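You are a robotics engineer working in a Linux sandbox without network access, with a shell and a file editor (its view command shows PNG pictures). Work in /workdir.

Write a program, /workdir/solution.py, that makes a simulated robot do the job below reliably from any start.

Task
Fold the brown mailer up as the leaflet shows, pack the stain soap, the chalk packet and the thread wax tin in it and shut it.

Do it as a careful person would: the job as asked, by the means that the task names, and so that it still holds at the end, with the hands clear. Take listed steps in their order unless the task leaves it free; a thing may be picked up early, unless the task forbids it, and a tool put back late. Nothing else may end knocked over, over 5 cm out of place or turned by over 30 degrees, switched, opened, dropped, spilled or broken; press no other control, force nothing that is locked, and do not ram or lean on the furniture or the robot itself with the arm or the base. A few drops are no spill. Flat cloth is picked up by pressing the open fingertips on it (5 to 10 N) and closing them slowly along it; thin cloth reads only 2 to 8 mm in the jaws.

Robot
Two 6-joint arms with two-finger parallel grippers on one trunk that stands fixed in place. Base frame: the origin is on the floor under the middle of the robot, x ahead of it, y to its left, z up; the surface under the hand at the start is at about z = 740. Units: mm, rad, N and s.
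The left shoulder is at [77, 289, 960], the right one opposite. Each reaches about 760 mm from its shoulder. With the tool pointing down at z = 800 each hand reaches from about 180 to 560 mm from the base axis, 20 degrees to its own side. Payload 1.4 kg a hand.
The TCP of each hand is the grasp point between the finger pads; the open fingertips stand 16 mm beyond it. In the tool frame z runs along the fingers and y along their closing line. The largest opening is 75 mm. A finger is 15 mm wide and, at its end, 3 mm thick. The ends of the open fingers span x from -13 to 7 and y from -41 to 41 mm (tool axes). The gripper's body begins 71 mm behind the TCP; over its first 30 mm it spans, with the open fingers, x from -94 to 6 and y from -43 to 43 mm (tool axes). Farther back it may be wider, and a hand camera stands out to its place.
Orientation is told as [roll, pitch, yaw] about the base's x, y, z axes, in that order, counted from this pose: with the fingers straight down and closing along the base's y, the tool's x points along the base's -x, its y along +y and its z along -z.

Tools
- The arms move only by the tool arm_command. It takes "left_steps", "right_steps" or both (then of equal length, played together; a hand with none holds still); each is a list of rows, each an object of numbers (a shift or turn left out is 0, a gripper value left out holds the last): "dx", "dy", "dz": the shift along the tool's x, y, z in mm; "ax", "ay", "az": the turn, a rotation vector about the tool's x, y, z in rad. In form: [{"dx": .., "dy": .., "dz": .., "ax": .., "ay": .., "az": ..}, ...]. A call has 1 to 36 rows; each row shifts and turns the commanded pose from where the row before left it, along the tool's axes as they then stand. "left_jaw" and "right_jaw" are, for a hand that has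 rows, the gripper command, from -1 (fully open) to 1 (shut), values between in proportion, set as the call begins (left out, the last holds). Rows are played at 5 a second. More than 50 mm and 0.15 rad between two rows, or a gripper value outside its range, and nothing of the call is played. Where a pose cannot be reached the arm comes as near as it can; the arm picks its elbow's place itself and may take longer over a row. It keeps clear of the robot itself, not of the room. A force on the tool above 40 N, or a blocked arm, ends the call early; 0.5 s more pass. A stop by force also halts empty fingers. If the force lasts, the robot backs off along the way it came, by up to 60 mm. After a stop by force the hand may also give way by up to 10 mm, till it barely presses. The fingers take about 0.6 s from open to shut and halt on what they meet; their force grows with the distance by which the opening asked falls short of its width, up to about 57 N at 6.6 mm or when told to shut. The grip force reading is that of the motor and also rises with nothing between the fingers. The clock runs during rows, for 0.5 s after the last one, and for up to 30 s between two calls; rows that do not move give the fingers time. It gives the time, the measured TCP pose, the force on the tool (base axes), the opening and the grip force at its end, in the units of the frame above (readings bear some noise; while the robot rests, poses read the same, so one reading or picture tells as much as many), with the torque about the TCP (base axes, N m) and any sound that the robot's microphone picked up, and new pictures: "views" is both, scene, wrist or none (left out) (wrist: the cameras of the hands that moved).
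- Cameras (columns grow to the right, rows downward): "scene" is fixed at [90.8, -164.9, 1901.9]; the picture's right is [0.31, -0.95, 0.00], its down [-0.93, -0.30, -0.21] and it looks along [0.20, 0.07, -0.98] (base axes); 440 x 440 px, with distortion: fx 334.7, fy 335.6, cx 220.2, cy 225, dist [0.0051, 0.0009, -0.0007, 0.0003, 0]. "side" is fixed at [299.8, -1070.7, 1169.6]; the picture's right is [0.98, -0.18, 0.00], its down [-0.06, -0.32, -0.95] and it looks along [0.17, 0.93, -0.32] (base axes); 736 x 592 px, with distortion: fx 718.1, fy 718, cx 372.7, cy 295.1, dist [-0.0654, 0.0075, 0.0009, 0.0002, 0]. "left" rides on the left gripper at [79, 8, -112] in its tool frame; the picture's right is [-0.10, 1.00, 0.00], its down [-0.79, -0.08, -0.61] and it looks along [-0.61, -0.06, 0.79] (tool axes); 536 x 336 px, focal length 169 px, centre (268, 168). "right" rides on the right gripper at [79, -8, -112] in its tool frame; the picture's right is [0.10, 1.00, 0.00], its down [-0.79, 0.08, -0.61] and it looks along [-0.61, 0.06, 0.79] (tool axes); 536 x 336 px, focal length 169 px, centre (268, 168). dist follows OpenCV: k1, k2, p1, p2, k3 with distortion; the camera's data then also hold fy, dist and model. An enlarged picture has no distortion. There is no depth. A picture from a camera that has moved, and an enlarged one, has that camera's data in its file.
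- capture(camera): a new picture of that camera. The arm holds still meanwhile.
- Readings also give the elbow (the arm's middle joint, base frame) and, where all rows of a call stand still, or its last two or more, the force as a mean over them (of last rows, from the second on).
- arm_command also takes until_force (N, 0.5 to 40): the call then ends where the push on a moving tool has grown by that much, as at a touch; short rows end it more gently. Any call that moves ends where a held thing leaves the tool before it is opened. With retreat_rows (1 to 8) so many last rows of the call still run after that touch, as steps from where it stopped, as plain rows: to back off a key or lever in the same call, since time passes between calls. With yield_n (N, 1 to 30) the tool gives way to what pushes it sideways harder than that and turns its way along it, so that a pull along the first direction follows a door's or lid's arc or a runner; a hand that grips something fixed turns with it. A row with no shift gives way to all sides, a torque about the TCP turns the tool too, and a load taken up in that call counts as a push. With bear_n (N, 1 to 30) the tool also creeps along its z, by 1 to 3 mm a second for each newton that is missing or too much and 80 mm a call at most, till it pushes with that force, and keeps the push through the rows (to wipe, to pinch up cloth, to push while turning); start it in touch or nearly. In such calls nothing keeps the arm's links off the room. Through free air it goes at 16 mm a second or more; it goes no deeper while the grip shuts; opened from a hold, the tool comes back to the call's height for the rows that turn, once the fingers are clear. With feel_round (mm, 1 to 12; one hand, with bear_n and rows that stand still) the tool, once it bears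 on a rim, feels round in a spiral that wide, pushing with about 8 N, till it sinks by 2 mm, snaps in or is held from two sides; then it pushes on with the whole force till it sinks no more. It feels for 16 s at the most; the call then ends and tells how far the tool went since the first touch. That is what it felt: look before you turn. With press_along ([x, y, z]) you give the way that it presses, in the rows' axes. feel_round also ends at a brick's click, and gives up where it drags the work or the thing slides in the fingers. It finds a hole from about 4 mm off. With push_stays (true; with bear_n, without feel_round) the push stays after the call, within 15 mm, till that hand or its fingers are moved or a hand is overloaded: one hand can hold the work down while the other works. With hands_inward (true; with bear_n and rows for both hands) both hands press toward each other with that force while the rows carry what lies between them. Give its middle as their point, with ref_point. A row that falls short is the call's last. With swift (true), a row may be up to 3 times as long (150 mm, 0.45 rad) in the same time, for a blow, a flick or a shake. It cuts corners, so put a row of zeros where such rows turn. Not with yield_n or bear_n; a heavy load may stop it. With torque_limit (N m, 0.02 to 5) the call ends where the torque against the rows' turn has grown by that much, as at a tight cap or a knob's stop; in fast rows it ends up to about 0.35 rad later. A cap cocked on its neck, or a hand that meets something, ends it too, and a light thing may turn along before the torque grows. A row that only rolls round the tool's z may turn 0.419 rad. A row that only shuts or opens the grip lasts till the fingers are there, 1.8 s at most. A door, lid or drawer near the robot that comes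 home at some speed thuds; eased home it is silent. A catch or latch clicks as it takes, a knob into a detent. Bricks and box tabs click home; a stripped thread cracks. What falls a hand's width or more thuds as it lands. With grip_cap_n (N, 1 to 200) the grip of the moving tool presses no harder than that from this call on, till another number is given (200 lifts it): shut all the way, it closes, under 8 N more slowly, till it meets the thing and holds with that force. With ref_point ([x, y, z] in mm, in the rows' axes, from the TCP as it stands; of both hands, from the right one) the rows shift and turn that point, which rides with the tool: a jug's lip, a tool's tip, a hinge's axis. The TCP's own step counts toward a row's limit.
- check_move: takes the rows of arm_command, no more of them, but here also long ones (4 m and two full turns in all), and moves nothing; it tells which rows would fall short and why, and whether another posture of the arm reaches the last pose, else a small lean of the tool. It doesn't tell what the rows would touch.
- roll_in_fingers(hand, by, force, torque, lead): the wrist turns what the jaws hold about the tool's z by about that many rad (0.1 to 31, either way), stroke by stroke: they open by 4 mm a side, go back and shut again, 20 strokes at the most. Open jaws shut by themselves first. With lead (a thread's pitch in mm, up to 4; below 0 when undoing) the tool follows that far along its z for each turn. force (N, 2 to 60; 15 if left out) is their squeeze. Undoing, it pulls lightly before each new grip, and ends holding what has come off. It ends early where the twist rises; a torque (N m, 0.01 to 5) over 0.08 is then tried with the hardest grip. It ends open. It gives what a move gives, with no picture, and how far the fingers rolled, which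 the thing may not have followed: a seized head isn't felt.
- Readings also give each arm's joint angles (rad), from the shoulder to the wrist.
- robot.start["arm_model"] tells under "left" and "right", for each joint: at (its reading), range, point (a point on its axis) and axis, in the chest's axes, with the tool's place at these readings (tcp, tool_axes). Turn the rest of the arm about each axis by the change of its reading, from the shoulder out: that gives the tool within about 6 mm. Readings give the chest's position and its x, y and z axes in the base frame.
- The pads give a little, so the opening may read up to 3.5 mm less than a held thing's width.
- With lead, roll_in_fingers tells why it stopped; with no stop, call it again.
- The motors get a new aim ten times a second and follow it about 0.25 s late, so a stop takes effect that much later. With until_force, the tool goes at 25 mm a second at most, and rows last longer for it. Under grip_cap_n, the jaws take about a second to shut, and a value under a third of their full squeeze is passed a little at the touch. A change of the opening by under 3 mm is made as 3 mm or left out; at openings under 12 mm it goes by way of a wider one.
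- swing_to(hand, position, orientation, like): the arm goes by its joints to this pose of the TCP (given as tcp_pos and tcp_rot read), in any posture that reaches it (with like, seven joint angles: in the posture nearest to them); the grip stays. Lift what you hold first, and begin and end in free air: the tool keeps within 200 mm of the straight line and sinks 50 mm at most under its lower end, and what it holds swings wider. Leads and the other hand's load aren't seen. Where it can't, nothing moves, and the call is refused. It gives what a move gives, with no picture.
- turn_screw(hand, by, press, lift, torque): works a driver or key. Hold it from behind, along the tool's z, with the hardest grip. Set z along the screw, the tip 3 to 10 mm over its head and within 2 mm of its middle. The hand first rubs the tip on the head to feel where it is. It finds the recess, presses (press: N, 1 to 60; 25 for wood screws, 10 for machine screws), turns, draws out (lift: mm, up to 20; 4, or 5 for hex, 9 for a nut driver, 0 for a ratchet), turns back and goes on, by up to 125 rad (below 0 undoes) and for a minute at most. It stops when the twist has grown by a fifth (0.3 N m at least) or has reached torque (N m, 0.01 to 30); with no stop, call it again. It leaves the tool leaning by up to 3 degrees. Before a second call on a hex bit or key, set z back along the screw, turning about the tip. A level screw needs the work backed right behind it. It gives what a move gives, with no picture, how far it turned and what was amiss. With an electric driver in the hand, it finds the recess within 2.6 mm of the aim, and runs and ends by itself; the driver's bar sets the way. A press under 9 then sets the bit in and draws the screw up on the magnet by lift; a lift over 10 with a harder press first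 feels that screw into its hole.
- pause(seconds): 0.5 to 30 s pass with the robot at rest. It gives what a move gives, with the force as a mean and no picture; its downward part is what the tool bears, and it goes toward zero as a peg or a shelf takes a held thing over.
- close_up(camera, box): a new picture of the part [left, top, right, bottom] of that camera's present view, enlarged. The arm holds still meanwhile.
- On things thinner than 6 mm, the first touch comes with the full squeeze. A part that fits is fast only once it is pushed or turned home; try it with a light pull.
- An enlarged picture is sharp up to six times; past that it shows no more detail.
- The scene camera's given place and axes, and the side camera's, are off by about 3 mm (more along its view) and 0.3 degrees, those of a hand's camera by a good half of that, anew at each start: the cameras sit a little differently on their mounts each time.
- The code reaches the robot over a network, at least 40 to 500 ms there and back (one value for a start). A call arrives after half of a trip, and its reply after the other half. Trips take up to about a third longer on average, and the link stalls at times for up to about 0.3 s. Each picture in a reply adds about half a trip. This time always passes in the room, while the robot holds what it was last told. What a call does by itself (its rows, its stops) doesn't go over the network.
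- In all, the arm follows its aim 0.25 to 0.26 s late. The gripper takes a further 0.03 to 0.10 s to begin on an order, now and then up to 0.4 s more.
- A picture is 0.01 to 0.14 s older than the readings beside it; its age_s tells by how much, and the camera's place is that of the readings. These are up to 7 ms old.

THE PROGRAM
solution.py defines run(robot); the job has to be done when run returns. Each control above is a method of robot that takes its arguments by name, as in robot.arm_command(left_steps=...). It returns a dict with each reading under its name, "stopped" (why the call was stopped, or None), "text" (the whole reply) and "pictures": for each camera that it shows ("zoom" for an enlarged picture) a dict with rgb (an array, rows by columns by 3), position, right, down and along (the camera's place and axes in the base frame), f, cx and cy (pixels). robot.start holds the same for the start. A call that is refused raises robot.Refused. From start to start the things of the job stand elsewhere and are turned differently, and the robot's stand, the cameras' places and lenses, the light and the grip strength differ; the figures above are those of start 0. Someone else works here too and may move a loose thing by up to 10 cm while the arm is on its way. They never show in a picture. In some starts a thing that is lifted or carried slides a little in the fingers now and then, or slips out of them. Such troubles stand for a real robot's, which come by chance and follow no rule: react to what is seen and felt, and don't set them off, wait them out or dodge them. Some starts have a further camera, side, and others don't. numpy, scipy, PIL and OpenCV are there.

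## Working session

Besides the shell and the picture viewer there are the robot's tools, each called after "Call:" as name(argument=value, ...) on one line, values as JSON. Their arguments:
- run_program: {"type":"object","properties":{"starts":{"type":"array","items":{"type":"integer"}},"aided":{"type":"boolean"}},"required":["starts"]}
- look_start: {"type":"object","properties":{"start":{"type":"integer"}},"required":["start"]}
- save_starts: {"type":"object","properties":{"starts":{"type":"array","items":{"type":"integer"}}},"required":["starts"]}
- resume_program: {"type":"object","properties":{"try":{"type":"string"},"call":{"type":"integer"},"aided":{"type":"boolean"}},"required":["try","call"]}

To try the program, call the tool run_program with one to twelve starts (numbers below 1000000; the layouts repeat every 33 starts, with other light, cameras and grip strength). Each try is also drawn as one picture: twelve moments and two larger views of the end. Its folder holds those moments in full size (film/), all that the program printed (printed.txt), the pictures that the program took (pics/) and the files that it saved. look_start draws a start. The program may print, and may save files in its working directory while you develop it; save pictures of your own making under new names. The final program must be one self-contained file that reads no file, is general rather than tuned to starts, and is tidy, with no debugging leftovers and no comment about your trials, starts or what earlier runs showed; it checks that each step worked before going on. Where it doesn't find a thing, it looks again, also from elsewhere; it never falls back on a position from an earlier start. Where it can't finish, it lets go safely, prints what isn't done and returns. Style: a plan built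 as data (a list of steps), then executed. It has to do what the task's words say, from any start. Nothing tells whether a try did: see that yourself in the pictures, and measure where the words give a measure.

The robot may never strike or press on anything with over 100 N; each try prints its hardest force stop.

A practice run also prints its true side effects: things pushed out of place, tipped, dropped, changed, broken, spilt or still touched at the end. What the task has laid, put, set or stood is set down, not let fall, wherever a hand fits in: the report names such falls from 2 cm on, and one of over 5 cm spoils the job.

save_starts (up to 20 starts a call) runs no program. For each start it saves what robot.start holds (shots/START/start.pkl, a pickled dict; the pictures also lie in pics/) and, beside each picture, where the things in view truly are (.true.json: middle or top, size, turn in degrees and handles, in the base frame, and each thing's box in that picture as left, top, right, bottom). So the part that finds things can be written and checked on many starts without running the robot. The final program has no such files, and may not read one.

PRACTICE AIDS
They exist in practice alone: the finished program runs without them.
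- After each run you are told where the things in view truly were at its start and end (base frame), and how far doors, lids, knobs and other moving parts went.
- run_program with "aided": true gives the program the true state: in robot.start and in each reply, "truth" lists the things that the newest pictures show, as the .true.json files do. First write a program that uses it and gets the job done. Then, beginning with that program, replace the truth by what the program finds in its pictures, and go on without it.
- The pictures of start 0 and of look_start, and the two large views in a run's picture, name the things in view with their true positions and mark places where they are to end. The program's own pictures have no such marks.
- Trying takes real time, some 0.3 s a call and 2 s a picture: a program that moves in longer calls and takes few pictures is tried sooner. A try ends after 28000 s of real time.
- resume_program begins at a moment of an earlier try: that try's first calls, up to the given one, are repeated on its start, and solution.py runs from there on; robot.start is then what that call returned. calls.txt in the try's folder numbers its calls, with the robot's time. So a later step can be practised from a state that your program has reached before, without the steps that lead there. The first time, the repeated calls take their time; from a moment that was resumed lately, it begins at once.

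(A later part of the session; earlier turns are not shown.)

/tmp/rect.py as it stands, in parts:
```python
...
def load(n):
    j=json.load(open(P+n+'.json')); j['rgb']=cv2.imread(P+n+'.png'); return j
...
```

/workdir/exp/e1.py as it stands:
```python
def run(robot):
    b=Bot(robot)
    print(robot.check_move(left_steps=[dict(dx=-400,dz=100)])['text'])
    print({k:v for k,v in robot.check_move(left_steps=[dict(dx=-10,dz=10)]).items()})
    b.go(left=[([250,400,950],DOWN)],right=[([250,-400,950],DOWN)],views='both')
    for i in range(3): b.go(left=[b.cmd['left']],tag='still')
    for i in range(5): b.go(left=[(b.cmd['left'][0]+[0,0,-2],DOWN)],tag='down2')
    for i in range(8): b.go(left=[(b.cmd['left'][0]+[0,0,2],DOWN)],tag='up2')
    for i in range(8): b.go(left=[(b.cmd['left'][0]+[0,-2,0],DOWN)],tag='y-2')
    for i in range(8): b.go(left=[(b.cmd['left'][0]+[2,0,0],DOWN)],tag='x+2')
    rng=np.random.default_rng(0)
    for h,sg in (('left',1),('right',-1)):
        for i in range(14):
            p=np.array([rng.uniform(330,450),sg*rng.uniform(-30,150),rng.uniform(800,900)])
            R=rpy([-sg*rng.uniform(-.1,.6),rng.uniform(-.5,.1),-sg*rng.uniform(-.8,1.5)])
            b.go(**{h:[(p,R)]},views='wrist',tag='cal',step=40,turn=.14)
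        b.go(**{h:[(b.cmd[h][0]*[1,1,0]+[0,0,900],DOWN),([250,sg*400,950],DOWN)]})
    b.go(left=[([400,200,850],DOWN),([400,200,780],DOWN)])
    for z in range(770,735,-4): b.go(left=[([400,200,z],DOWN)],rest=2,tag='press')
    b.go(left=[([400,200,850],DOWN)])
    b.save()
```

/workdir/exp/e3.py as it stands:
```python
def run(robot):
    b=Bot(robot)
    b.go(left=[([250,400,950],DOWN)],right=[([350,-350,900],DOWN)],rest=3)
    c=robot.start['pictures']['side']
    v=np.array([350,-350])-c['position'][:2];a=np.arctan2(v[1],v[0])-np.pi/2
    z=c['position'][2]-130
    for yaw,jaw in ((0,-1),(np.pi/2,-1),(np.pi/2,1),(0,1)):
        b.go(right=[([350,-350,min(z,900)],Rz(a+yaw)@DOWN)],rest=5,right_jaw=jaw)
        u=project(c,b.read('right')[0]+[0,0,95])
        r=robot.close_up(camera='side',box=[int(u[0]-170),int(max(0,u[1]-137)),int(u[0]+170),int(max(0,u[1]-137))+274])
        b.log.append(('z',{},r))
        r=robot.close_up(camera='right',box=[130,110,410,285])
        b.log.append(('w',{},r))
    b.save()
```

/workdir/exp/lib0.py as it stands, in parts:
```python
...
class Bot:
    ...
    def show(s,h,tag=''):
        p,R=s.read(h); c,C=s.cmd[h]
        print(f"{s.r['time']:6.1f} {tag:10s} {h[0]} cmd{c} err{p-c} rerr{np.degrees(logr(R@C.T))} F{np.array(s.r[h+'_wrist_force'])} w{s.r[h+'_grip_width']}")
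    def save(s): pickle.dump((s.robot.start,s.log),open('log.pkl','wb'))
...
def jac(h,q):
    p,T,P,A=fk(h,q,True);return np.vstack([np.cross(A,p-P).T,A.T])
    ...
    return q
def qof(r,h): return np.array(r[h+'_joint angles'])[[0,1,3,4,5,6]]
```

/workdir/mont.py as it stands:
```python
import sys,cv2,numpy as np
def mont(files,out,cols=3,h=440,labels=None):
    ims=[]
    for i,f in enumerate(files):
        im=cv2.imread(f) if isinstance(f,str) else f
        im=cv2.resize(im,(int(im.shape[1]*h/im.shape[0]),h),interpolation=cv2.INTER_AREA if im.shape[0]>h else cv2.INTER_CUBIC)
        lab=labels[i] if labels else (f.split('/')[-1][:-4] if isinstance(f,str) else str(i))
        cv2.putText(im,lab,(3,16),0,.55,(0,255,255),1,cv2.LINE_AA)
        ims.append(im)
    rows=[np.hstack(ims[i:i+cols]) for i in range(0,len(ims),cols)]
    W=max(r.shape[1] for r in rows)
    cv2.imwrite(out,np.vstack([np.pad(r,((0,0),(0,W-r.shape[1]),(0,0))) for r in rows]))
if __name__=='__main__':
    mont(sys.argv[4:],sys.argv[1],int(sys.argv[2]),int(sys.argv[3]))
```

```bash
cd /workdir; mkdir -p src; cat > src/10_base.py <<'E'
import cv2
import numpy as np
from scipy.optimize import least_squares

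TABLE = 740.0
HANDS = ("left", "right")
X, Y, Z = np.eye(3)


class Failed(Exception):
    """A step could not be done."""


# ---------------------------------------------------------------- geometry

def vec(*v):
    return np.array(v, float)


def unit(v):
    return np.asarray(v, float) / np.linalg.norm(v)


def rot(v):
    """Rotation matrix of a rotation vector."""
    return cv2.Rodrigues(np.asarray(v, float))[0]


def rotvec(m):
    v = vec(m[2, 1] - m[1, 2], m[0, 2] - m[2, 0], m[1, 0] - m[0, 1]) / 2
    s, c = np.linalg.norm(v), (np.trace(m) - 1) / 2
    if c < -0.99:
        return cv2.Rodrigues(m)[0].ravel()
    return v if s < 1e-9 else v / s * np.arctan2(s, c)


def turn(axis, degrees):
    return rot(np.asarray(axis, float) * np.radians(degrees))


def wrap(degrees):
    return (degrees + 180) % 360 - 180


class Pose:
    """A rigid placement: position p and rotation r."""

    def __init__(self, p=(0, 0, 0), r=np.eye(3)):
        self.p, self.r = np.array(p, float), np.array(r, float)

    def __mul__(self, other):
        return Pose(self.p + self.r @ other.p, self.r @ other.r)

    def __call__(self, points):
        return np.asarray(points, float) @ self.r.T + self.p

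    def inverse(self):
        return Pose(-self.r.T @ self.p, self.r.T)

    def shifted(self, by):
        return Pose(self.p + by, self.r)

    def nudged(self, twist):
        return Pose(self.p + twist[:3], rot(twist[3:]) @ self.r)

    def twist_to(self, other):
        return np.r_[other.p - self.p, rotvec(other.r @ self.r.T)]

    @property
    def yaw(self):
        return np.degrees(np.arctan2(self.r[1, 0], self.r[0, 0]))


def hinge(point, axis, degrees):
    r = turn(axis, degrees)
    return Pose(point - r @ point, r)


def on_table(x, y, yaw):
    return Pose((x, y, TABLE), turn(Z, yaw))
E
cat > src/20_mailer.py <<'E'


# ---------------------------------------------------------------- the mailer
# Its frame lies on the table under the middle of the floor panel: x runs to
# the right side wall, y to the back wall. Outlines are those of the flat blank.

CARD = 3.0


def _mirrored(outline):
    return [(-x, y) for x, y in outline[::-1]]


def _panels():
    """name -> (parent, point on the crease, axis of folding up, outline)"""
    front = [(0, -119.6), (5.5, -121), (9.7, -125.3), (11, -130.5), (100.2, -130.5), (100.2, -61.5)]
    tuck = [(87.4, 250), (87.4, 291.5), (85.8, 299.6), (80.6, 307), (73.8, 311.4), (65.7, 313)]
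    ear = [(100.2, 64.9), (153.5, 64.9), (157.4, 68.7), (157.4, 112.7), (132, 126.5), (100.2, 128.3)]
    panels = {
        "floor": (None, None, None, [(103.3, -61.5), (103.3, 61.5), (-103.3, 61.5), (-103.3, -61.5)]),
        "front": ("floor", (0, -61.5), -X, front + _mirrored(front[1:])),
        "back": ("floor", (0, 61.5), X, [(100.2, 61.5), (100.2, 130.6), (-100.2, 130.6), (-100.2, 61.5)]),
        "lid": ("back", (0, 130.6), X, [(92.6, 130.6), (92.6, 250), (-92.6, 250), (-92.6, 130.6)]),
        "tuck": ("lid", (0, 250), X, tuck + _mirrored(tuck)),
    }
    sided = {
        "front ear": ("front", 100, [(x, -y) for x, y in ear[::-1]]),
        "back ear": ("back", 100, ear),
        "wing": ("lid", 92.3, [(92.6, 133.7), (101, 134.8), (111, 138.3), (121, 145), (133, 157),
                               (143, 169.4), (151.9, 183.8), (151.9, 222.4), (92.6, 243.8)]),
        "outer": ("floor", 103.3, [(103.3, -62.8), (172.4, -62.8), (172.4, 62.8), (103.3, 62.8)]),
        "top": ("{} outer", 172.4, [(172.4, -59), (179.2, -58.8), (179.2, 58.8), (172.4, 59)]),
        "inner": ("{} top", 179.2, [(179.2, -58.8), (246, -55.7), (246, -44.3), (249, -42), (249, -22.5),
                                    (246, -20.2), (246, 20.2), (249, 22.5), (249, 42), (246, 44.3),
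                                    (246, 55.7), (179.2, 58.8)]),
    }
    for side, sign in (("left", -1), ("right", 1)):
        for name, (parent, x, outline) in sided.items():
            panels[f"{side} {name}"] = (parent.format(side), (sign * x, 0), -sign * Y,
                                        outline if sign > 0 else _mirrored(outline))
    return panels


PANELS = _panels()


def panel_poses(base, angles):
    """Where each panel's part of the flat blank lies with the creases at these angles."""
    poses = {"floor": base}
    for name, (parent, point, axis, _) in PANELS.items():
        if parent:
            poses[name] = poses[parent] * hinge(vec(*point, CARD / 2), axis, angles.get(name, 0))
    return poses


def rim_samples(outline, spacing):
    """Points along a counter-clockwise outline, with their outward normals."""
    points, normals = [], []
    for a, b in zip(outline, outline[1:] + outline[:1]):
        a, b = vec(*a, 0), vec(*b, 0)
        length = np.linalg.norm(b - a)
        if length > 6:
            n = max(1, int(length / spacing))
            along = (b - a) / length
            points += [a + along * (1.5 + (length - 3) * (i + 0.5) / n) for i in range(n)]
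            normals += [np.cross(along, Z)] * n
    return np.array(points).reshape(-1, 3), np.array(normals).reshape(-1, 3)


def _blank_rim():
    polygons = [np.array(p[3], np.float32) for p in PANELS.values()]
    samples = [rim_samples(p[3], 4) for p in PANELS.values()]
    points, normals = (np.concatenate(s) for s in zip(*samples))
    free = [all(cv2.pointPolygonTest(g, tuple(p[:2]), False) < 0 for g in polygons)
            for p in points + 5 * normals]
    return points[free] + CARD * Z, normals[free]


BLANK_RIM = _blank_rim()
E
cat > src/30_vision.py <<'E'


# ---------------------------------------------------------------- pictures

class View:
    """A picture with its camera."""

    def __init__(self, picture, pose=None):
        self.rgb = picture["rgb"]
        self.focal = vec(picture["f"], picture.get("fy", picture["f"]))
        self.centre = vec(picture["cx"], picture["cy"]) - 0.5
        self.dist = picture.get("dist")
        u, _, v = np.linalg.svd(np.array([picture[k] for k in ("right", "down", "along")], float).T)
        self.pose = pose or Pose(picture["position"], u @ v)
        self.smooth = cv2.GaussianBlur(self.rgb.astype(np.float32), (0, 0), 0.7)

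    def project(self, points, pose=None):
        d = (pose or self.pose).inverse()(points)
        xy = d[..., :2] / np.maximum(d[..., 2:], 1)
        if self.dist is not None:
            k1, k2, p1, p2, k3 = self.dist
            x, y = xy[..., 0], xy[..., 1]
            r2 = np.minimum(x * x + y * y, 2)
            k = 1 + k1 * r2 + k2 * r2 ** 2 + k3 * r2 ** 3
            xy = np.stack([x * k + 2 * p1 * x * y + p2 * (r2 + 2 * x * x),
                           y * k + p1 * (r2 + 2 * y * y) + 2 * p2 * x * y], -1)
        return xy * self.focal + self.centre

    def inside(self, uv, margin=4):
        h, w = self.rgb.shape[:2]
        return ((uv > margin) & (uv < vec(w, h) - 1 - margin)).all(-1)

    def sample(self, uv, image=None):
        uv = uv.astype(np.float32)
        return cv2.remap(self.smooth if image is None else image, uv[..., 0], uv[..., 1], cv2.INTER_LINEAR)


def chroma(rgb):
    """Log ratios of red and of blue to green."""
    logs = np.log(rgb + 4.0)
    return logs[..., 0] - logs[..., 1], logs[..., 2] - logs[..., 1]


def is_card(rgb):
    red, blue = chroma(rgb)
    return (red > -0.03) & (red < 0.36) & (blue < -0.12) & (blue > -0.6) & (rgb[..., 1] > 28)


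def is_cloth(rgb):
    red, blue = chroma(rgb)
    return (red < -0.25) & (blue < -0.1) & (red < blue)


class TableMap:
    """A picture laid out on a level plane; rows run along x and columns along y."""

    def __init__(self, view, height, cell, low=(60, -760), high=(1000, 760)):
        self.cell, self.low = cell, vec(*low)
        xs, ys = np.meshgrid(*(np.arange(a, b, cell) for a, b in zip(low, high)), indexing="ij")
        self.points = np.stack([xs, ys, np.full_like(xs, height)], -1).astype(float)
        uv = view.project(self.points)
        self.rgb, self.seen = view.sample(uv), view.inside(uv, 1)

    def cells(self, points):
        """(column, row) of points."""
        return ((np.asarray(points)[..., :2] - self.low) / self.cell)[..., ::-1]


def search_blank(view):
    """The rough pose of the flat blank, and the share of it that is seen as card."""
    plan = TableMap(view, TABLE + CARD, 5.0)
    card = is_card(plan.rgb) & plan.seen
    evidence = np.pad(card - 1.0 * (is_cloth(plan.rgb) & plan.seen), 75).astype(np.float32)
    best = (-np.inf, None, 0)
    for yaw in range(0, 360, 4):
        shape = np.zeros((151, 151), np.uint8)
        for panel in PANELS.values():
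            corners = np.array(panel[3]) @ turn(Z, yaw)[:2, :2].T / plan.cell + 75
            cv2.fillPoly(shape, [np.round(corners[:, ::-1] * 16).astype(np.int32)], 1, shift=4)
        template = 2.0 * shape - cv2.dilate(shape, np.ones((9, 9), np.uint8))
        _, score, _, (col, row) = cv2.minMaxLoc(cv2.matchTemplate(evidence, template.astype(np.float32), cv2.TM_CCORR))
        if score > best[0]:
            share = (evidence[row:row + 151, col:col + 151][shape > 0] > 0).mean()
            best = (score, on_table(*plan.points[row, col, :2], yaw), share)
    return best[1:]


def image_normals(view, points, normals, tangents):
    uv = view.project(points)
    t = view.project(points + tangents) - uv
    n = np.stack([-t[:, 1], t[:, 0]], 1) / (np.linalg.norm(t, axis=1)[:, None] + 1e-9)
    return uv, n * np.sign(((view.project(points + normals) - uv) * n).sum(1))[:, None]


def peak_offsets(strength, steps):
    """Place and height of each row's peak."""
    i = np.clip(strength.argmax(1), 1, strength.shape[1] - 2)
    a, b, c = (strength[np.arange(len(i)), i + k] for k in (-1, 0, 1))
    return steps[i] + (steps[1] - steps[0]) * np.clip(0.5 * (a - c) / np.minimum(a - 2 * b + c, -1e-3), -1, 1), b


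def fit_to_blank(view, blank, reach, spread=(15, 0.1)):
    """Move the view's camera till the flat blank's rim lies on its picture.

    Returns the number of rim points that agree and the information matrix of the camera's pose.
    """
    points, normals = blank(BLANK_RIM[0]), BLANK_RIM[1] @ blank.r.T
    start, scale = view.pose, np.repeat(spread, 3)
    for span in [r for r in (25, 18, 12, 8, 5, 3, 2, 2) if r <= reach]:
        uv, n = image_normals(view, points, normals, np.cross(normals, Z))
        steps = np.arange(-span - 3, span + 3.01, 0.5)
        profile = view.sample(uv[:, None] + steps[None, :, None] * n[:, None])
        border = is_card(profile[:, :-12]) & is_cloth(profile[:, 12:])
        offset, height = peak_offsets((profile[:, 5:-7, 0] - profile[:, 7:-5, 0]) * border, steps[6:-6])
        ok = (height > 5) & view.inside(uv) & (view.pose.inverse()(points)[:, 2] > 20)
        found = (uv + offset[:, None] * n)[ok]

        def misses(twist):
            pose = view.pose.nudged(twist)
            return np.r_[((view.project(points[ok], pose) - found) * n[ok]).sum(1), start.twist_to(pose) / scale]

        fit = least_squares(misses, np.zeros(6), loss="cauchy", f_scale=max(0.4, span / 5),
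                            x_scale=np.repeat((300, 1), 3))
        view.pose = view.pose.nudged(fit.x)
    return int((np.abs(fit.fun[:-6]) < 0.6).sum()), fit.jac.T @ fit.jac
E
cat > src/40_arm.py <<'E'


# ---------------------------------------------------------------- the arms

TIP = Pose((0, 0, 16))
DOWN = np.diag([-1.0, 1.0, -1.0])
JOINTS = [0, 1, 3, 4, 5, 6]


class Arm:
    """One arm's kinematics, its calibration and what it was last told.

    Poses are those of the point between the fingertips.
    """

    PLAY = np.radians([0.23, 0.07, 0.03, 0.05, 0.09, 0.07])
    SAG = np.radians([0, 0.04, 0.05, 0.6, 1.05, 0])
    # joint zeros, base shift, base tilt, camera shift, camera turn, extra sag
    SPREAD = np.r_[0.02, 0.02, 0.02, 0.04, 0.04, 0.04, 12, 8, 5, 0.01, 0.025, [1.7] * 3, [0.004] * 3, 0.001, 0.005]

    def __init__(self, name, start):
        self.name = name
        model = start["arm_model"][name]
        self.zero = np.array(model["at"])[JOINTS]
        self.low, self.high = np.array(model["range"])[JOINTS].T
        chest = Pose(start["chest position"], np.array(start["chest axes"]).T)
        self.points = chest(np.array(model["point"])[JOINTS])
        self.axes = np.array([unit(chest.r @ a) for a in np.array(model["axis"])[JOINTS]])
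        u, _, v = np.linalg.svd(np.array(model["tool_axes"]).T)
        self.home = chest * Pose(model["tcp"], u @ v) * TIP
        self.errors = np.zeros(len(self.SPREAD))
        self.sightings = []
        self.read(start)
        self.mount = self.nominal(self.q).inverse() * View(start["pictures"][name]).pose
        self.aim, self.sent = self.q.copy(), self.q.copy()
        self.way, self.trim = np.zeros(6), np.zeros(6)
        self.goal = self.pose()

    def read(self, reply):
        self.q = np.array(reply[self.name + "_joint angles"])[JOINTS]
        self.width = reply[self.name + "_grip_width"]
        self.force = np.array(reply[self.name + "_wrist_force"])

    def chain(self, q):
        """The tip's pose, and the joints' points and axes."""
        p, r, points, axes = np.zeros(3), np.eye(3), [], []
        for point, axis, angle in zip(self.points, self.axes, q - self.zero):
            o, a = p + r @ point, r @ axis
            step = rot(a * angle)
            p, r = o + step @ (p - o), step @ r
            points.append(o)
            axes.append(a)
        return Pose(p, r) * self.home, np.array(points), np.array(axes)

    def nominal(self, q):
        return self.chain(q)[0]

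    def weight(self, q):
        """The torque of the arm's own weight on each joint."""
        tip, points, axes = self.chain(q)
        masses = np.array([(points[1] + points[2]) / 2, (points[2] + points[3]) / 2, points[4], tip((-40, 0, -126))])
        carried = np.array([[0, 0, 0, 0], [1.2, 1, 0.7, 0.8], [0, 1, 0.7, 0.8], [0, 0, 0.7, 0.8],
                            [0, 0, 0, 0.8], [0, 0, 0, 0.8]])
        levers = carried @ masses - carried.sum(1)[:, None] * points
        return -0.00981 * (levers[:, 1] * axes[:, 0] - levers[:, 0] * axes[:, 1])

    def true(self, q, play=0, errors=None, weight=None):
        """Where the tip really is at these readings."""
        e = self.errors if errors is None else errors
        weight = self.weight(q) if weight is None else weight
        sag = (self.SAG + vec(0, e[17], 0, e[18], 0, 0)) * weight
        tip = self.nominal(q + e[:6] + sag - self.PLAY * play)
        tilt = rot(vec(e[9], e[10], 0))
        return Pose(self.points[0] + e[6:9] + tilt @ (tip.p - self.points[0]), tilt @ tip.r)

    def play(self):
        return np.clip((self.sent - self.q) / vec(0.004, 0.01, 0.01, 0.01, 0.01, 0.01), -1, 1)

    def pose(self):
        return self.true(self.q, self.play())

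    def lens(self, errors=None):
        e = self.errors if errors is None else errors
        return self.mount.nudged(e[11:17])

    def jacobian(self, q):
        tip, points, axes = self.chain(q)
        return np.vstack([np.cross(axes, tip.p - points).T, axes.T])

    def solve(self, pose, q, margin=0.07):
        """The readings near q at which the tip is at this pose, or None."""
        for _ in range(25):
            miss = self.true(q).twist_to(pose)
            if np.abs(miss[:3]).max() < 0.05 and np.abs(miss[3:]).max() < 3e-4:
                return q if (q > self.low + margin).all() and (q < self.high - margin).all() and q[2] > 0.5 else None
            step = np.linalg.lstsq(self.jacobian(q), miss, rcond=None)[0]
            q = q + step * min(1, 0.4 / np.abs(step).max())
        return None

    def drag(self, q):
        """By how much each joint trails its command for friction."""
        return np.radians([0.25, np.clip(0.175 * self.weight(q)[1] - 0.3, 0.5, 2), 0.9, 0.8, 0.85, 0.85])

    def command(self):
        """The joint command that brings the arm to rest at its aim."""
        return self.aim + self.drag(self.aim) * self.way + self.trim + np.radians([0, -0.4, -0.1, -0.2, 0, 0])

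    def learn(self, lens, information):
        """Refit the calibration with one more measured pose of the hand's camera."""
        spread = 0.3 * np.linalg.inv(information) + np.diag(np.repeat((0.5, 0.0015), 3) ** 2)
        self.sightings.append((self.q, self.play(), self.weight(self.q), lens,
                               np.linalg.cholesky(np.linalg.inv(spread)).T))

        def misses(scaled):
            e = scaled * self.SPREAD
            return np.concatenate([scaled] + [w @ (self.true(q, play, e, weight) * self.lens(e)).twist_to(seen)
                                              for q, play, weight, seen, w in self.sightings])

        fit = least_squares(misses, self.errors / self.SPREAD, loss="soft_l1", f_scale=2, max_nfev=12)
        self.errors = fit.x * self.SPREAD
        self.goal = self.true(self.aim)


def between(start, waypoints, step, angle):
    """Poses from start through the waypoints, at most step mm and angle rad apart."""
    poses = []
    for goal in waypoints:
        twist = start.twist_to(goal)
        n = max(1, int(np.ceil(max(np.linalg.norm(twist[:3]) / step, np.linalg.norm(twist[3:]) / angle) - 1e-6)))
        poses += [start.nudged(twist * (i + 1) / n) for i in range(n)]
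        start = goal
    return poses


class Body:
    """Moves the two arms and takes pictures."""

    def __init__(self, robot):
        self.robot, self.reply = robot, robot.start
        self.arms = {h: Arm(h, robot.start) for h in HANDS}
        self.scene = View(robot.start["pictures"]["scene"])
        self.overhead = self.scene.pose

    def take(self, reply):
        self.reply = reply
        for arm in self.arms.values():
            arm.read(reply)

    def play(self, commands, jaws=None, rest=0, **options):
        """Send joint commands, one list for each hand that moves, as rows."""
        n = max(len(c) for c in commands.values()) + rest
        tracks = {h: [self.arms[h].nominal(q) * TIP.inverse() for q in [self.arms[h].sent] + c + c[-1:] * (n - len(c))]
                  for h, c in commands.items()}
        rows = {h: [] for h in commands}
        for i in range(n):
            parts = max(len(between(t[i], [t[i + 1]], 48, 0.145)) for t in tracks.values())
            for h, t in tracks.items():
                poses = [t[i].nudged(t[i].twist_to(t[i + 1]) * k / parts) for k in range(parts + 1)]
                for a, b in zip(poses, poses[1:]):
                    step = a.inverse() * b
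                    rows[h].append(dict(zip(("dx", "dy", "dz", "ax", "ay", "az"),
                                            np.r_[step.p, rotvec(step.r)].tolist())))
        for h, opening in (jaws or {}).items():
            options[h + "_jaw"] = float(np.clip(1 - opening / 37.5, -1, 1))
        for i in range(0, max(map(len, rows.values())), 36):
            self.take(self.robot.arm_command(**{h + "_steps": r[i:i + 36] for h, r in rows.items()}, **options))
            if self.reply["stopped"] or any("as far as" in key for key in self.reply):
                for h in commands:
                    arm = self.arms[h]
                    arm.sent, arm.aim, arm.way = arm.q.copy(), arm.q.copy(), np.zeros(6)
                    arm.goal = arm.pose()
                raise Failed(f"the arm was stopped: {self.reply['stopped'] or [k + str(v) for k, v in self.reply.items() if 'as far as' in k]}")
        for h, c in commands.items():
            self.arms[h].sent = c[-1]

    def move(self, ways, step=25, angle=0.1, **options):
        """Take each hand through its waypoints."""
        plans = {}
        for h, waypoints in ways.items():
            arm = self.arms[h]
            poses, q, plans[h] = between(arm.goal, waypoints, step, angle), arm.aim, []
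            for pose in poses:
                q = arm.solve(pose, q)
                if q is None:
                    raise Failed(f"the {h} hand cannot reach {pose.p.round()}")
                plans[h].append(q)
        commands = {h: [] for h in ways}
        for h, plan in plans.items():
            arm = self.arms[h]
            for q in plan:
                arm.way = np.clip(arm.way + (q - arm.aim) / 0.004, -1, 1)
                arm.trim = arm.trim * np.exp(-np.abs(q - arm.aim).max() / 0.3)
                arm.aim = q
                commands[h].append(arm.command())
            arm.goal = ways[h][-1]
        self.play(commands, **options)

    def settle(self, hands, within=1.2, tries=4):
        """Correct the commands of free hands till their tips are at their goals."""
        for _ in range(tries):
            commands = {}
            for h in hands:
                arm = self.arms[h]
                miss = arm.pose().twist_to(arm.goal)
                if np.linalg.norm(miss[:3]) > within:
                    lag = np.linalg.solve(arm.jacobian(arm.q), miss)
                    drag = arm.drag(arm.aim)
                    tension = np.clip((arm.sent - arm.q - (arm.command() - arm.aim - drag * arm.way - arm.trim)) / drag, -1, 1)
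                    active = np.abs(lag) > 0.0012
                    back = active & (lag * arm.way < 0)
                    arm.way = np.where(active, np.sign(lag) * np.where(back, 0.8, np.maximum(np.abs(arm.way), 0.8)), arm.way)
                    arm.trim = np.where(back, 0, arm.trim + active * lag)
                    commands[h] = [arm.command()]
            if not commands:
                return
            self.play(commands)

    def grip(self, hand, opening, rest=3, **options):
        self.play({hand: [self.arms[hand].sent]}, {hand: opening}, rest, **options)

    def wrist_view(self, hand):
        arm = self.arms[hand]
        self.seen = self.robot.capture(camera=hand)
        return View(self.seen["pictures"][hand], arm.pose() * arm.lens())

    def scene_view(self, middle=None, size=0):
        """The whole overhead picture, or an enlarged square of that size in mm round a point."""
        if middle is None:
            self.seen = self.robot.capture(camera="scene")
            return View(self.seen["pictures"]["scene"], self.overhead)
        side = min(self.scene.rgb.shape[:2])
        half = int(np.clip(size / 2 * self.scene.focal[0] / self.scene.pose.inverse()(middle)[2], side / 12, side / 2))
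        u, v = np.clip(self.scene.project(middle), half, np.array(self.scene.rgb.shape[1::-1]) - half).astype(int).tolist()
        self.seen = self.robot.close_up(camera="scene", box=[u - half, v - half, u + half, v + half])
        return View(self.seen["pictures"]["zoom"], self.overhead)
E
cat > /tmp/t1.py <<'E'
import pickle,json,time
for f in ('10_base','20_mailer','30_vision'): exec(open(f'src/{f}.py').read())
print(len(BLANK_RIM[0]))
for s in range(20):
    d=pickle.load(open(f'shots/{s}/start.pkl','rb'))
    T={t['name']:t for t in json.load(open(f'shots/{s}/pics/000_scene.true.json'))['things']};m=T['brown mailer']
    v=View(d['pictures']['scene']);t=time.time()
    b,sh=search_blank(v);p0=v.pose
    n,I=fit_to_blank(v,b,5)
    print(s,(b.p-m['centre']).round(),round(wrap(b.yaw-m['yaw'])),round(sh,2),n,p0.twist_to(v.pose).round(2),round(time.time()-t,2))
E
python3 /tmp/t1.py
```

```text
434
0 [-4.  3. -1.] -1 0.81 193 [-3.27  2.54 -1.48 -0.    0.   -0.01] 0.17
1 [ 5. -5. -1.] -1 0.83 114 [ 7.4   0.51 -7.64 -0.   -0.   -0.02] 0.17
2 [-4.  3. -1.] 0 0.66 182 [-2.86  3.41 -1.28 -0.   -0.   -0.  ] 0.15
3 [-4. -6. -1.] 1 0.96 377 [-1.1   2.77  3.76 -0.   -0.    0.02] 0.17
4 [ 2.  0. -1.] 1 0.74 144 [-0.79 -2.82  1.1  -0.    0.    0.02] 0.16
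5 [-8.  2. -1.] -1 0.71 273 [-0.45  4.78 -3.45  0.    0.   -0.01] 0.16
6 [-2. -2. -1.] 1 0.73 200 [ 1.8  -3.57 -1.8  -0.    0.    0.02] 0.16
7 [ -1. -12.  -1.] 0 0.8 347 [-0.72 -8.17  4.61  0.   -0.    0.  ] 0.16
8 [-4. 10. -1.] 1 0.82 309 [ 5.47 -2.78 -2.59 -0.    0.    0.02] 0.17
9 [-8.  0. -1.] 0 0.96 310 [ 1.39  0.18  4.47 -0.   -0.    0.  ] 0.16
10 [ 4. -8. -1.] 1 0.88 320 [ 4.23 -0.29  6.86  0.    0.    0.01] 0.17
11 [-1. -2. -1.] -2 0.84 245 [-2.72  1.23 -4.42  0.    0.   -0.03] 0.16
12 [-6.  2. -1.] 0 0.73 200 [-4.27  0.91 -8.    0.   -0.   -0.01] 0.16
13 [ 5.  8. -1.] 2 0.96 320 [ 3.07  2.86  0.64 -0.    0.    0.03] 0.17
14 [-4.  2. -1.] 0 0.66 274 [-5.77  4.08 -1.03 -0.   -0.    0.01] 0.16
15 [-7.  4. -1.] -2 0.89 330 [-4.71  0.63 -7.34 -0.01 -0.   -0.04] 0.2
16 [-5.  0. -1.] -2 0.86 324 [-5.49 -0.88 -2.21 -0.   -0.   -0.03] 0.17
17 [-6.  0. -1.] -1 0.97 305 [-1.68  0.16 -1.73 -0.   -0.   -0.03] 0.16
18 [ 4.  2. -1.] 1 0.67 270 [ 3.84 -4.59 -4.51 -0.    0.    0.02] 0.18
19 [ 0.  0. -1.] -1 0.66 295 [-3.43  9.22 -5.93 -0.    0.   -0.02] 0.17
```

```bash
cd /workdir; cat > src/50_job.py <<'E'


# ---------------------------------------------------------------- the job

def facing(yaw, lean=0, towards=0):
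    """A tool orientation: fingers down and turned by yaw, then leant so that the tips lead towards an azimuth."""
    return turn(turn(Z, towards) @ -Y, lean) @ turn(Z, yaw) @ DOWN


def own(hand):
    return 1 if hand == "left" else -1


class Job:
    def __init__(self, robot):
        self.body = Body(robot)
        self.arms = self.body.arms
        self.box = None

    def park(self):
        self.body.move({h: [Pose((250, 400 * own(h), 950), facing(0))] for h in HANDS}, step=40, angle=0.13)

    def find_blank(self):
        rough, share = search_blank(self.body.scene_view())
        view = self.body.scene_view(rough((0, 90, 0)), 640)
        given = view.pose
        fit_to_blank(view, rough, 12)
        seen = given * view.pose.inverse() * rough
        middle = seen((0, 60, 0))
        middle = given.p + (middle - given.p) * (TABLE - given.p[2]) / (middle[2] - given.p[2])
        self.box = on_table(*(middle - turn(Z, seen.yaw) @ vec(0, 60, 0))[:2], seen.yaw)
        view.pose = given
        agree, _ = fit_to_blank(view, self.box, 5, (4, 0.005))
        self.body.overhead = view.pose

    def calibrate(self):
        views = [(330, 200, 900, 0, 10, -30), (360, 120, 830, -70, 10, -60), (300, 90, 850, -120, 25, -90),
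                 (400, 60, 820, 20, 35, 0), (380, 0, 830, -40, 35, -100), (280, 60, 820, 40, 5, 0),
                 (380, 180, 810, -20, 25, -120)]
        for h in HANDS:
            s, arm = own(h), self.arms[h]
            for x, y, z, yaw, lean, towards in views:
                self.body.move({h: [Pose((x, s * y, z), facing(s * yaw, lean, s * towards))]}, step=40, angle=0.13, rest=2)
                view = self.body.wrist_view(h)
                guess = view.pose
                agree, information = fit_to_blank(view, self.box, 25 if len(arm.sightings) < 3 else 12)
                log(h, agree, guess.twist_to(view.pose) * [1, 1, 1, 57, 57, 57])
                if agree > 50:
                    arm.learn(view.pose, information)
            log(h, arm.errors * np.where(arm.SPREAD < 1, 57.3, 1))
            self.body.move({h: [Pose((250, 400 * s, 950), facing(0))]}, step=40, angle=0.13)
E
cat > exp/dev.py <<'E'

# ---- development harness
import pickle, copy, base64, zlib, traceback
np.set_printoptions(precision=1, suppress=True, linewidth=220)
_LOG=[]; _SNAP=[]
def log(*a):
    open('log.txt','a').write(' '.join(f'{x:.1f}' if isinstance(x,(float,np.floating)) else str(x) for x in a)+'\n')
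class Counted:
    def __init__(s,robot,n=0): s._r=robot; s.n=n; s.start=robot.start; s.Refused=robot.Refused
    def __getattr__(s,k):
        f=getattr(s._r,k)
        def g(**kw):
            r=f(**kw); s.n+=1
            extra=[f'{k}: {v}' for k,v in r.items() if not any(w in k for w in ('tcp','force','torque','grip_','joint','elbow','chest','time','text','stopped','truth','pictures'))]
            if extra and k!='check_move': log('   note',s.n,extra)
            return r
        return g
SHORT=lambda n:n.replace('brown mailer ','').replace('left ','L').replace('right ','R').replace(' wall','').replace('wall ','').replace('lid wing','wing').replace('front ear','fe').replace('back ear','be').replace(' flap','')
ORDER='front back Lfe Rfe Lbe Rbe Louter Ltop Linner Router Rtop Rinner lid Lwing Rwing tuck'.split()
def truth(job,tag='',cams=('scene',),side=True):
    """log the true angles and keep pictures"""
    b=job.body; T={}
    for cam in cams:
        if cam=='scene': b.scene_view(job.box((0,30,40)),520); r=b.seen
        else: r=b.robot.capture(camera=cam)
        for t in r.get('truth',[]): T[t['name']]=t
        _SNAP.append((tag,list(r['pictures'].values())[0]['rgb']))
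    if side and 'side' in job.sidecam:
        v=View(job.sidecam['side']);m=job.box((0,20,70));u=v.project(m);k=230*v.focal[0]/v.pose.inverse()(m)[2]
        H,W=v.rgb.shape[:2];k=min(k,H/1.6-1);u=np.clip(u,[k,k*.8],[W-k,H-k*.8])
        r=b.robot.close_up(camera='side',box=[int(u[0]-k),int(u[1]-k*.8),int(u[0]+k),int(u[1]+k*.8)])
        for t in r.get('truth',[]): T[t['name']]=t
        _SNAP.append((tag,r['pictures']['zoom']['rgb']))
    for i,(t,im) in enumerate(_SNAP):
        if im is not None: cv2.imwrite(f's{i:03d}_{t.replace(" ","_")}.jpg',im[:,:,::-1]); _SNAP[i]=(t,None)
    A={SHORT(n):t['now'] for n,t in T.items() if 'now' in t}
    m=T.get('brown mailer')
    log(f'[{b.robot.n}] {tag}:',' '.join(f'{k}={A[k]:.0f}' for k in ORDER if k in A and abs(A[k])>.5),'| ?',','.join(k for k in ORDER if k not in A),'|',m and (m['centre'],m['yaw'],m['tilt']))
    return A
def where(job,*hands,tag=''):
    for h in hands:
        a=job.arms[h];p=a.pose()
        log('   ',tag,h[0],'tip',job.box.inverse()(p.p),'miss',job.box.r.T@(p.p-a.goal.p),'F',job.box.r.T@a.force,'w',a.width)
def checkpoint(job,name):
    r=job.body.robot; job.body.robot=None; seen,rep=job.body.seen,job.body.reply; job.body.seen=job.body.reply=None
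    def enc(o):
        if isinstance(o,(Job,Body,Arm,Pose,View)) or type(o).__module__==Job.__module__ and hasattr(o,'__dict__'): return ('@obj',type(o).__name__,enc(o.__dict__))
        if isinstance(o,dict): return {k:enc(v) for k,v in o.items()}
        if isinstance(o,(list,tuple)): return type(o)(enc(v) for v in o)
        if isinstance(o,np.ndarray) and o.ndim==3 and o.size>1e5: return ('@zeros',o.shape,str(o.dtype))
        return o
    pickle.dump((r.n,enc(job)),open(f'ck_{name}.pkl','wb')); job.body.robot=r; job.body.seen,job.body.reply=seen,rep
    log(f'checkpoint {name} at call {r.n}')
def restore(robot):
    def dec(o):
        if isinstance(o,tuple) and len(o)==3 and isinstance(o[0],str) and o[0]=='@obj':
            c=globals()[o[1]];x=c.__new__(c);x.__dict__.update(dec(o[2]));return x
        if isinstance(o,tuple) and len(o)==3 and isinstance(o[0],str) and o[0]=='@zeros': return np.zeros(o[1],o[2])
        if isinstance(o,dict): return {k:dec(v) for k,v in o.items()}
        if isinstance(o,(list,tuple)): return type(o)(dec(v) for v in o)
        return o
    n,e=pickle.loads(zlib.decompress(base64.b64decode(STATE)));job=dec(e);job.body.robot=Counted(robot,n);job.body.seen=None;job.body.reply=robot.start
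    return job
def run(robot):
    if STATE: job=restore(robot)
    else:
        job=Job(Counted(robot)); job.sidecam={k:v for k,v in robot.start['pictures'].items() if k=='side'}
    try: experiment(job)
    except Exception: log(traceback.format_exc())
E
cat > build.py <<'E'
#!/usr/bin/env python3
"""build.py EXPERIMENT [CHECKPOINT.pkl]: assemble a development solution.py"""
import sys,glob,base64,zlib,pickle
src=''.join(open(f).read() for f in sorted(glob.glob('src/[1-8]*.py')))
state=None
if len(sys.argv)>2:
    raw=open(sys.argv[2],'rb').read(); state=base64.b64encode(zlib.compress(raw)).decode()
    print('try',sys.argv[2].split('/')[-2],'call',pickle.loads(raw)[0])
out=src+open('exp/dev.py').read()+f'\nSTATE={state!r}\n'+open(f'exp/{sys.argv[1]}.py').read()
compile(out,'solution.py','exec'); open('solution.py','w').write(out)
E
cat > last.sh <<'E'
#!/bin/bash
# last.sh [cols] [height] [glob]: newest run's log and a montage of its snapshots
cd /workdir; R=${R:-$(ls -dt runs/*/ | head -1)}; echo $R; cut -c1-260 $R/log.txt | tail -${N:-70}
F=$(ls $R/${3:-s*}.jpg 2>/dev/null); [ -n "$F" ] && python3 mont.py v/a.png ${1:-4} ${2:-330} $F
true
E
chmod +x build.py last.sh
cat > exp/e4.py <<'E'
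def experiment(job):
    b=job.body
    job.park(); job.find_blank(); log(job.box.p,job.box.yaw); job.calibrate()
    checkpoint(job,'cal')
    def P(x,y,z,yaw,lean=0,tow=0): return Pose(job.box((x,y,z)),facing(yaw,lean,tow))
    b.grip('left',0);b.grip('right',0)
    b.move({'right':[P(60,-10,120,0,25,90),P(60,-10,20,0,25,90)]}); where(job,'right')
    b.settle(['right']); where(job,'right',tag='settled')
    b.move({'right':[P(60,-10,-10,0,25,90)]},step=8); where(job,'right')
    # front wall
    b.move({'left':[P(-60,-150,120,-90,20,0),P(-60,-145,1,-90,20,0)]}); where(job,'left')
    b.settle(['left']); where(job,'left',tag='settled')
    truth(job,'ready')
    b.move({'left':[P(-60,-126,1,-90,20,0)]},step=4); where(job,'left')
    for a in (15,30,60):
        r=64 if a<40 else 55
        b.move({'left':[P(-60,-61.5-r*np.cos(np.radians(a)),1+r*np.sin(np.radians(a)),-90,20,0)]},step=4); where(job,'left')
        truth(job,f'lift{a}')
    for a in (60,90,120,150):
        arc=[P(-60,-61.5-55*np.cos(t)-4*np.sin(t),1.5+55*np.sin(t)-4*np.cos(t),-90,20+max(0,np.degrees(t)-100)*.5,0) for t in np.radians(np.arange(20,a+1,10))]
        b.move({'left':arc},step=10); where(job,'left')
        truth(job,f'at{a}',side=False)
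        b.move({'left':arc[::-1]},step=10)
        truth(job,f'rel{a}',side=False)
    b.robot.pause(seconds=20);truth(job,'later',side=False)
E
./build.py e4
```

```text
(no output)
```

Call:
run_program(starts=[11], aided=true)

```text
start 11: the program ran to its end; ended at 74 s after 42 calls; force stops 0; side effects: order box is still touched; picture: runs/007_start11/film.png
truly, at the start (base frame, mm): brown mailer middle [386.0, 27.0, 741.0], turned -90.0 degrees; stain soap middle [674.0, 365.0, 749.0], turned -121.0 degrees; brown mailer inside top [390.0, 27.0, 743.0], turned -90.0 degrees; chalk packet middle [663.0, 255.0, 748.0], turned 104.0 degrees; thread wax tin middle [617.0, -275.0, 748.0], turned -91.0 degrees; brown mailer right front ear middle [291.0, -100.0, 741.0], turned to -0.0 degrees (shut 90.0, open 0.0); brown mailer right outer wall middle [385.0, -111.0, 741.0], turned to 0.0 degrees (shut 90.0, open 0.0); brown mailer right wall top middle [385.0, -149.0, 741.0], turned to 0.0 degrees (shut 90.0, open 0.0); brown mailer right inner wall middle [385.0, -186.0, 741.0], turned to 0.0 degrees (shut 90.0, open 0.0); brown mailer front wall middle [290.0, 27.0, 741.0], turned to 0.0 degrees (shut 90.0, open 0.0); brown mailer right back ear middle [480.0, -101.0, 741.0], turned to 0.0 degrees (shut 90.0, open 0.0); brown mailer back wall middle [482.0, 27.0, 741.0], turned to -0.0 degrees (shut 90.0, open 0.0); brown mailer right lid wing middle [576.0, -92.0, 741.0], turned to 0.0 degrees (shut 90.0, open 0.0); brown mailer left front ear middle [292.0, 155.0, 741.0], turned to -0.0 degrees (shut 90.0, open 0.0); brown mailer left outer wall middle [386.0, 165.0, 741.0], turned to 0.0 degrees (shut 90.0, open 0.0);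 brown mailer left inner wall middle [387.0, 240.0, 741.0], turned to 0.0 degrees (shut 90.0, open 0.0)
truly, at the end (base frame, mm): brown mailer middle [386.0, 27.0, 741.0], turned -90.0 degrees; stain soap middle [674.0, 365.0, 749.0], turned -121.0 degrees; brown mailer inside top [390.0, 27.0, 743.0], turned -90.0 degrees; chalk packet middle [663.0, 255.0, 748.0], turned 104.0 degrees; thread wax tin middle [617.0, -275.0, 748.0], turned -91.0 degrees; brown mailer right outer wall middle [385.0, -111.0, 741.0], turned to 0.0 degrees (shut 90.0, open 0.0); brown mailer right front ear middle [291.0, -100.0, 741.0], turned to 0.0 degrees (shut 90.0, open 0.0); brown mailer front wall middle [290.0, 28.0, 741.0], turned to 0.0 degrees (shut 90.0, open 0.0); brown mailer left front ear middle [292.0, 155.0, 742.0], turned to 0.0 degrees (shut 90.0, open 0.0); brown mailer right wall top middle [385.0, -149.0, 742.0], turned to -0.0 degrees (shut 90.0, open 0.0); brown mailer right back ear middle [480.0, -101.0, 741.0], turned to 0.0 degrees (shut 90.0, open 0.0); brown mailer back wall middle [482.0, 27.0, 741.0], turned to 0.0 degrees (shut 90.0, open 0.0); brown mailer right inner wall middle [385.0, -186.0, 742.0], turned to -0.0 degrees (shut 90.0, open 0.0); brown mailer left outer wall middle [387.0, 165.0, 742.0], turned to 0.0 degrees (shut 90.0, open 0.0); brown mailer left wall top middle [387.0, 203.0, 742.0], turned to 0.0 degrees (shut 90.0, open 0.0); brown mailer right lid wing middle [576.0, -92.0, 741.0], turned to 0.0 degrees (shut 90.0, open 0.0)
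truly, parts that move: brown mailer right front ear turns from 90 (shut) to 0 (open) degrees: -0 at the start, -0 to -0 on the way, 0 at the end; brown mailer right outer wall turns from 90 (shut) to 0 (open) degrees: 0 at the start, 0 to 0 on the way, 0 at the end; brown mailer right wall top turns from 90 (shut) to 0 (open) degrees: 0 at the start, 0 to 0 on the way, -0 at the end; brown mailer right inner wall turns from 90 (shut) to 0 (open) degrees: 0 at the start, 0 to 0 on the way, -0 at the end; brown mailer front wall turns from 90 (shut) to 0 (open) degrees: 0 at the start, 0 to 0 on the way, 0 at the end; brown mailer right back ear turns from 90 (shut) to 0 (open) degrees: 0 at the start, 0 to 0 on the way, 0 at the end; brown mailer back wall turns from 90 (shut) to 0 (open) degrees: -0 at the start, -0 to -0 on the way, 0 at the end; brown mailer right lid wing turns from 90 (shut) to 0 (open) degrees: 0 at the start, 0 to 0 on the way, 0 at the end
```

```bash
cd /workdir; ./last.sh 5 300
```

```text
runs/007_start11/
   note 2 ['taken: ']
[387.8  22.7 740. ] -90.4
   note 5 ['taken: ']
left 254 [11.  -4.2 -0.1  2.6  1.4 -1. ]
   note 7 ['taken: ']
left 208 [-1.3 -0.7  2.   0.5 -0.2 -0.1]
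   note 9 ['taken: ']
left 108 [-0.9  1.7 -0.7  0.1  0.2 -0.1]
   note 11 ['taken: ']
left 239 [ 1.5  1.   0.2  0.4  0.2 -0. ]
   note 13 ['taken: ']
left 130 [-2.  -2.6  0.4  0.1 -0.1  0.4]
   note 15 ['taken: ']
left 175 [-0.7 -0.9 -0.7  0.2  0.1  0.2]
   note 17 ['taken: ']
left 144 [-0.5 -0.1 -1.4 -0.1 -0.  -0. ]
left [ 0.8  1.1  0.7  1.7  1.5 -0.5 16.9 -5.2 -0.3  0.  -1.3 -2.3 -1.1  1.2 -0.1  0.1  0.  -0.   0. ]
   note 20 ['taken: ']
right 266 [ 6.3 -8.2  5.3  1.1  2.4 -1. ]
   note 22 ['taken: ']
right 224 [ 1.  -0.9  0.2 -0.5 -0.2 -0. ]
   note 24 ['taken: ']
right 123 [ 0.7 -0.4 -1.3  0.1  0.1 -0. ]
   note 26 ['taken: ']
right 249 [ 0.3 -2.4  0.3  0.1 -0.2  0. ]
   note 28 ['taken: ']
right 181 [ 1.2 -0.5  1.  -0.2  0.  -0.1]
   note 30 ['taken: ']
right 169 [-1.  -0.5 -0.4  0.   0.1  0.1]
   note 32 ['taken: ']
right 160 [ 1.1  0.3 -0.8 -0.1 -0.3 -0.1]
right [-0.6 -0.   0.6  2.1 -2.   0.7 14.3 -6.7 -2.  -0.1 -0.9 -0.6 -1.3 -1.1  0.1  0.1  0.1 -0.  -0.2]
checkpoint cal at call 33
     r tip [ 64.5 -10.3  22.4] miss [ 4.5 -0.3  2.4] F [-0.1  0.8  1.2] w 0.0
    settled r tip [ 61.2 -14.1  17.7] miss [ 1.2 -4.1 -2.3] F [ 2.4 -5.2  1.6] w 0.0
     r tip [ 59.5 -11.4   2.6] miss [-0.5 -1.4 12.6] F [ 2.9 -0.3  9.1] w 0.0
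   note 42 ["left hand out of reach, approached as far as the arm can: row 21 (row 21: the arm would meet the robot's body; short by 22.0 mm and 0.0 rad)"]
Traceback (most recent call last):
  File "solution.py", line 638, in run
    try: experiment(job)
         ~~~~~~~~~~^^^^^
  File "solution.py", line 652, in experiment
    b.move({'left':[P(-60,-150,120,-90,20,0),P(-60,-145,1,-90,20,0)]}); where(job,'left')
    ~~~~~~^^^^^^^^^^^^^^^^^^^^^^^^^^^^^^^^^^^^^^^^^^^^^^^^^^^^^^^^^^^^
  File "solution.py", line 480, in move
    self.play(commands, **options)
    ~~~~~~~~~^^^^^^^^^^^^^^^^^^^^^
  File "solution.py", line 456, in play
    raise Failed(f"the arm was stopped: {self.reply['stopped'] or [k + str(v) for k, v in self.reply.items() if 'as far as' in k]}")
<run_path>.Failed: the arm was stopped: ["left hand out of reach, approached as far as the arm canrow 21 (row 21: the arm would meet the robot's body; short by 22.0 mm and 0.0 rad)"]
```

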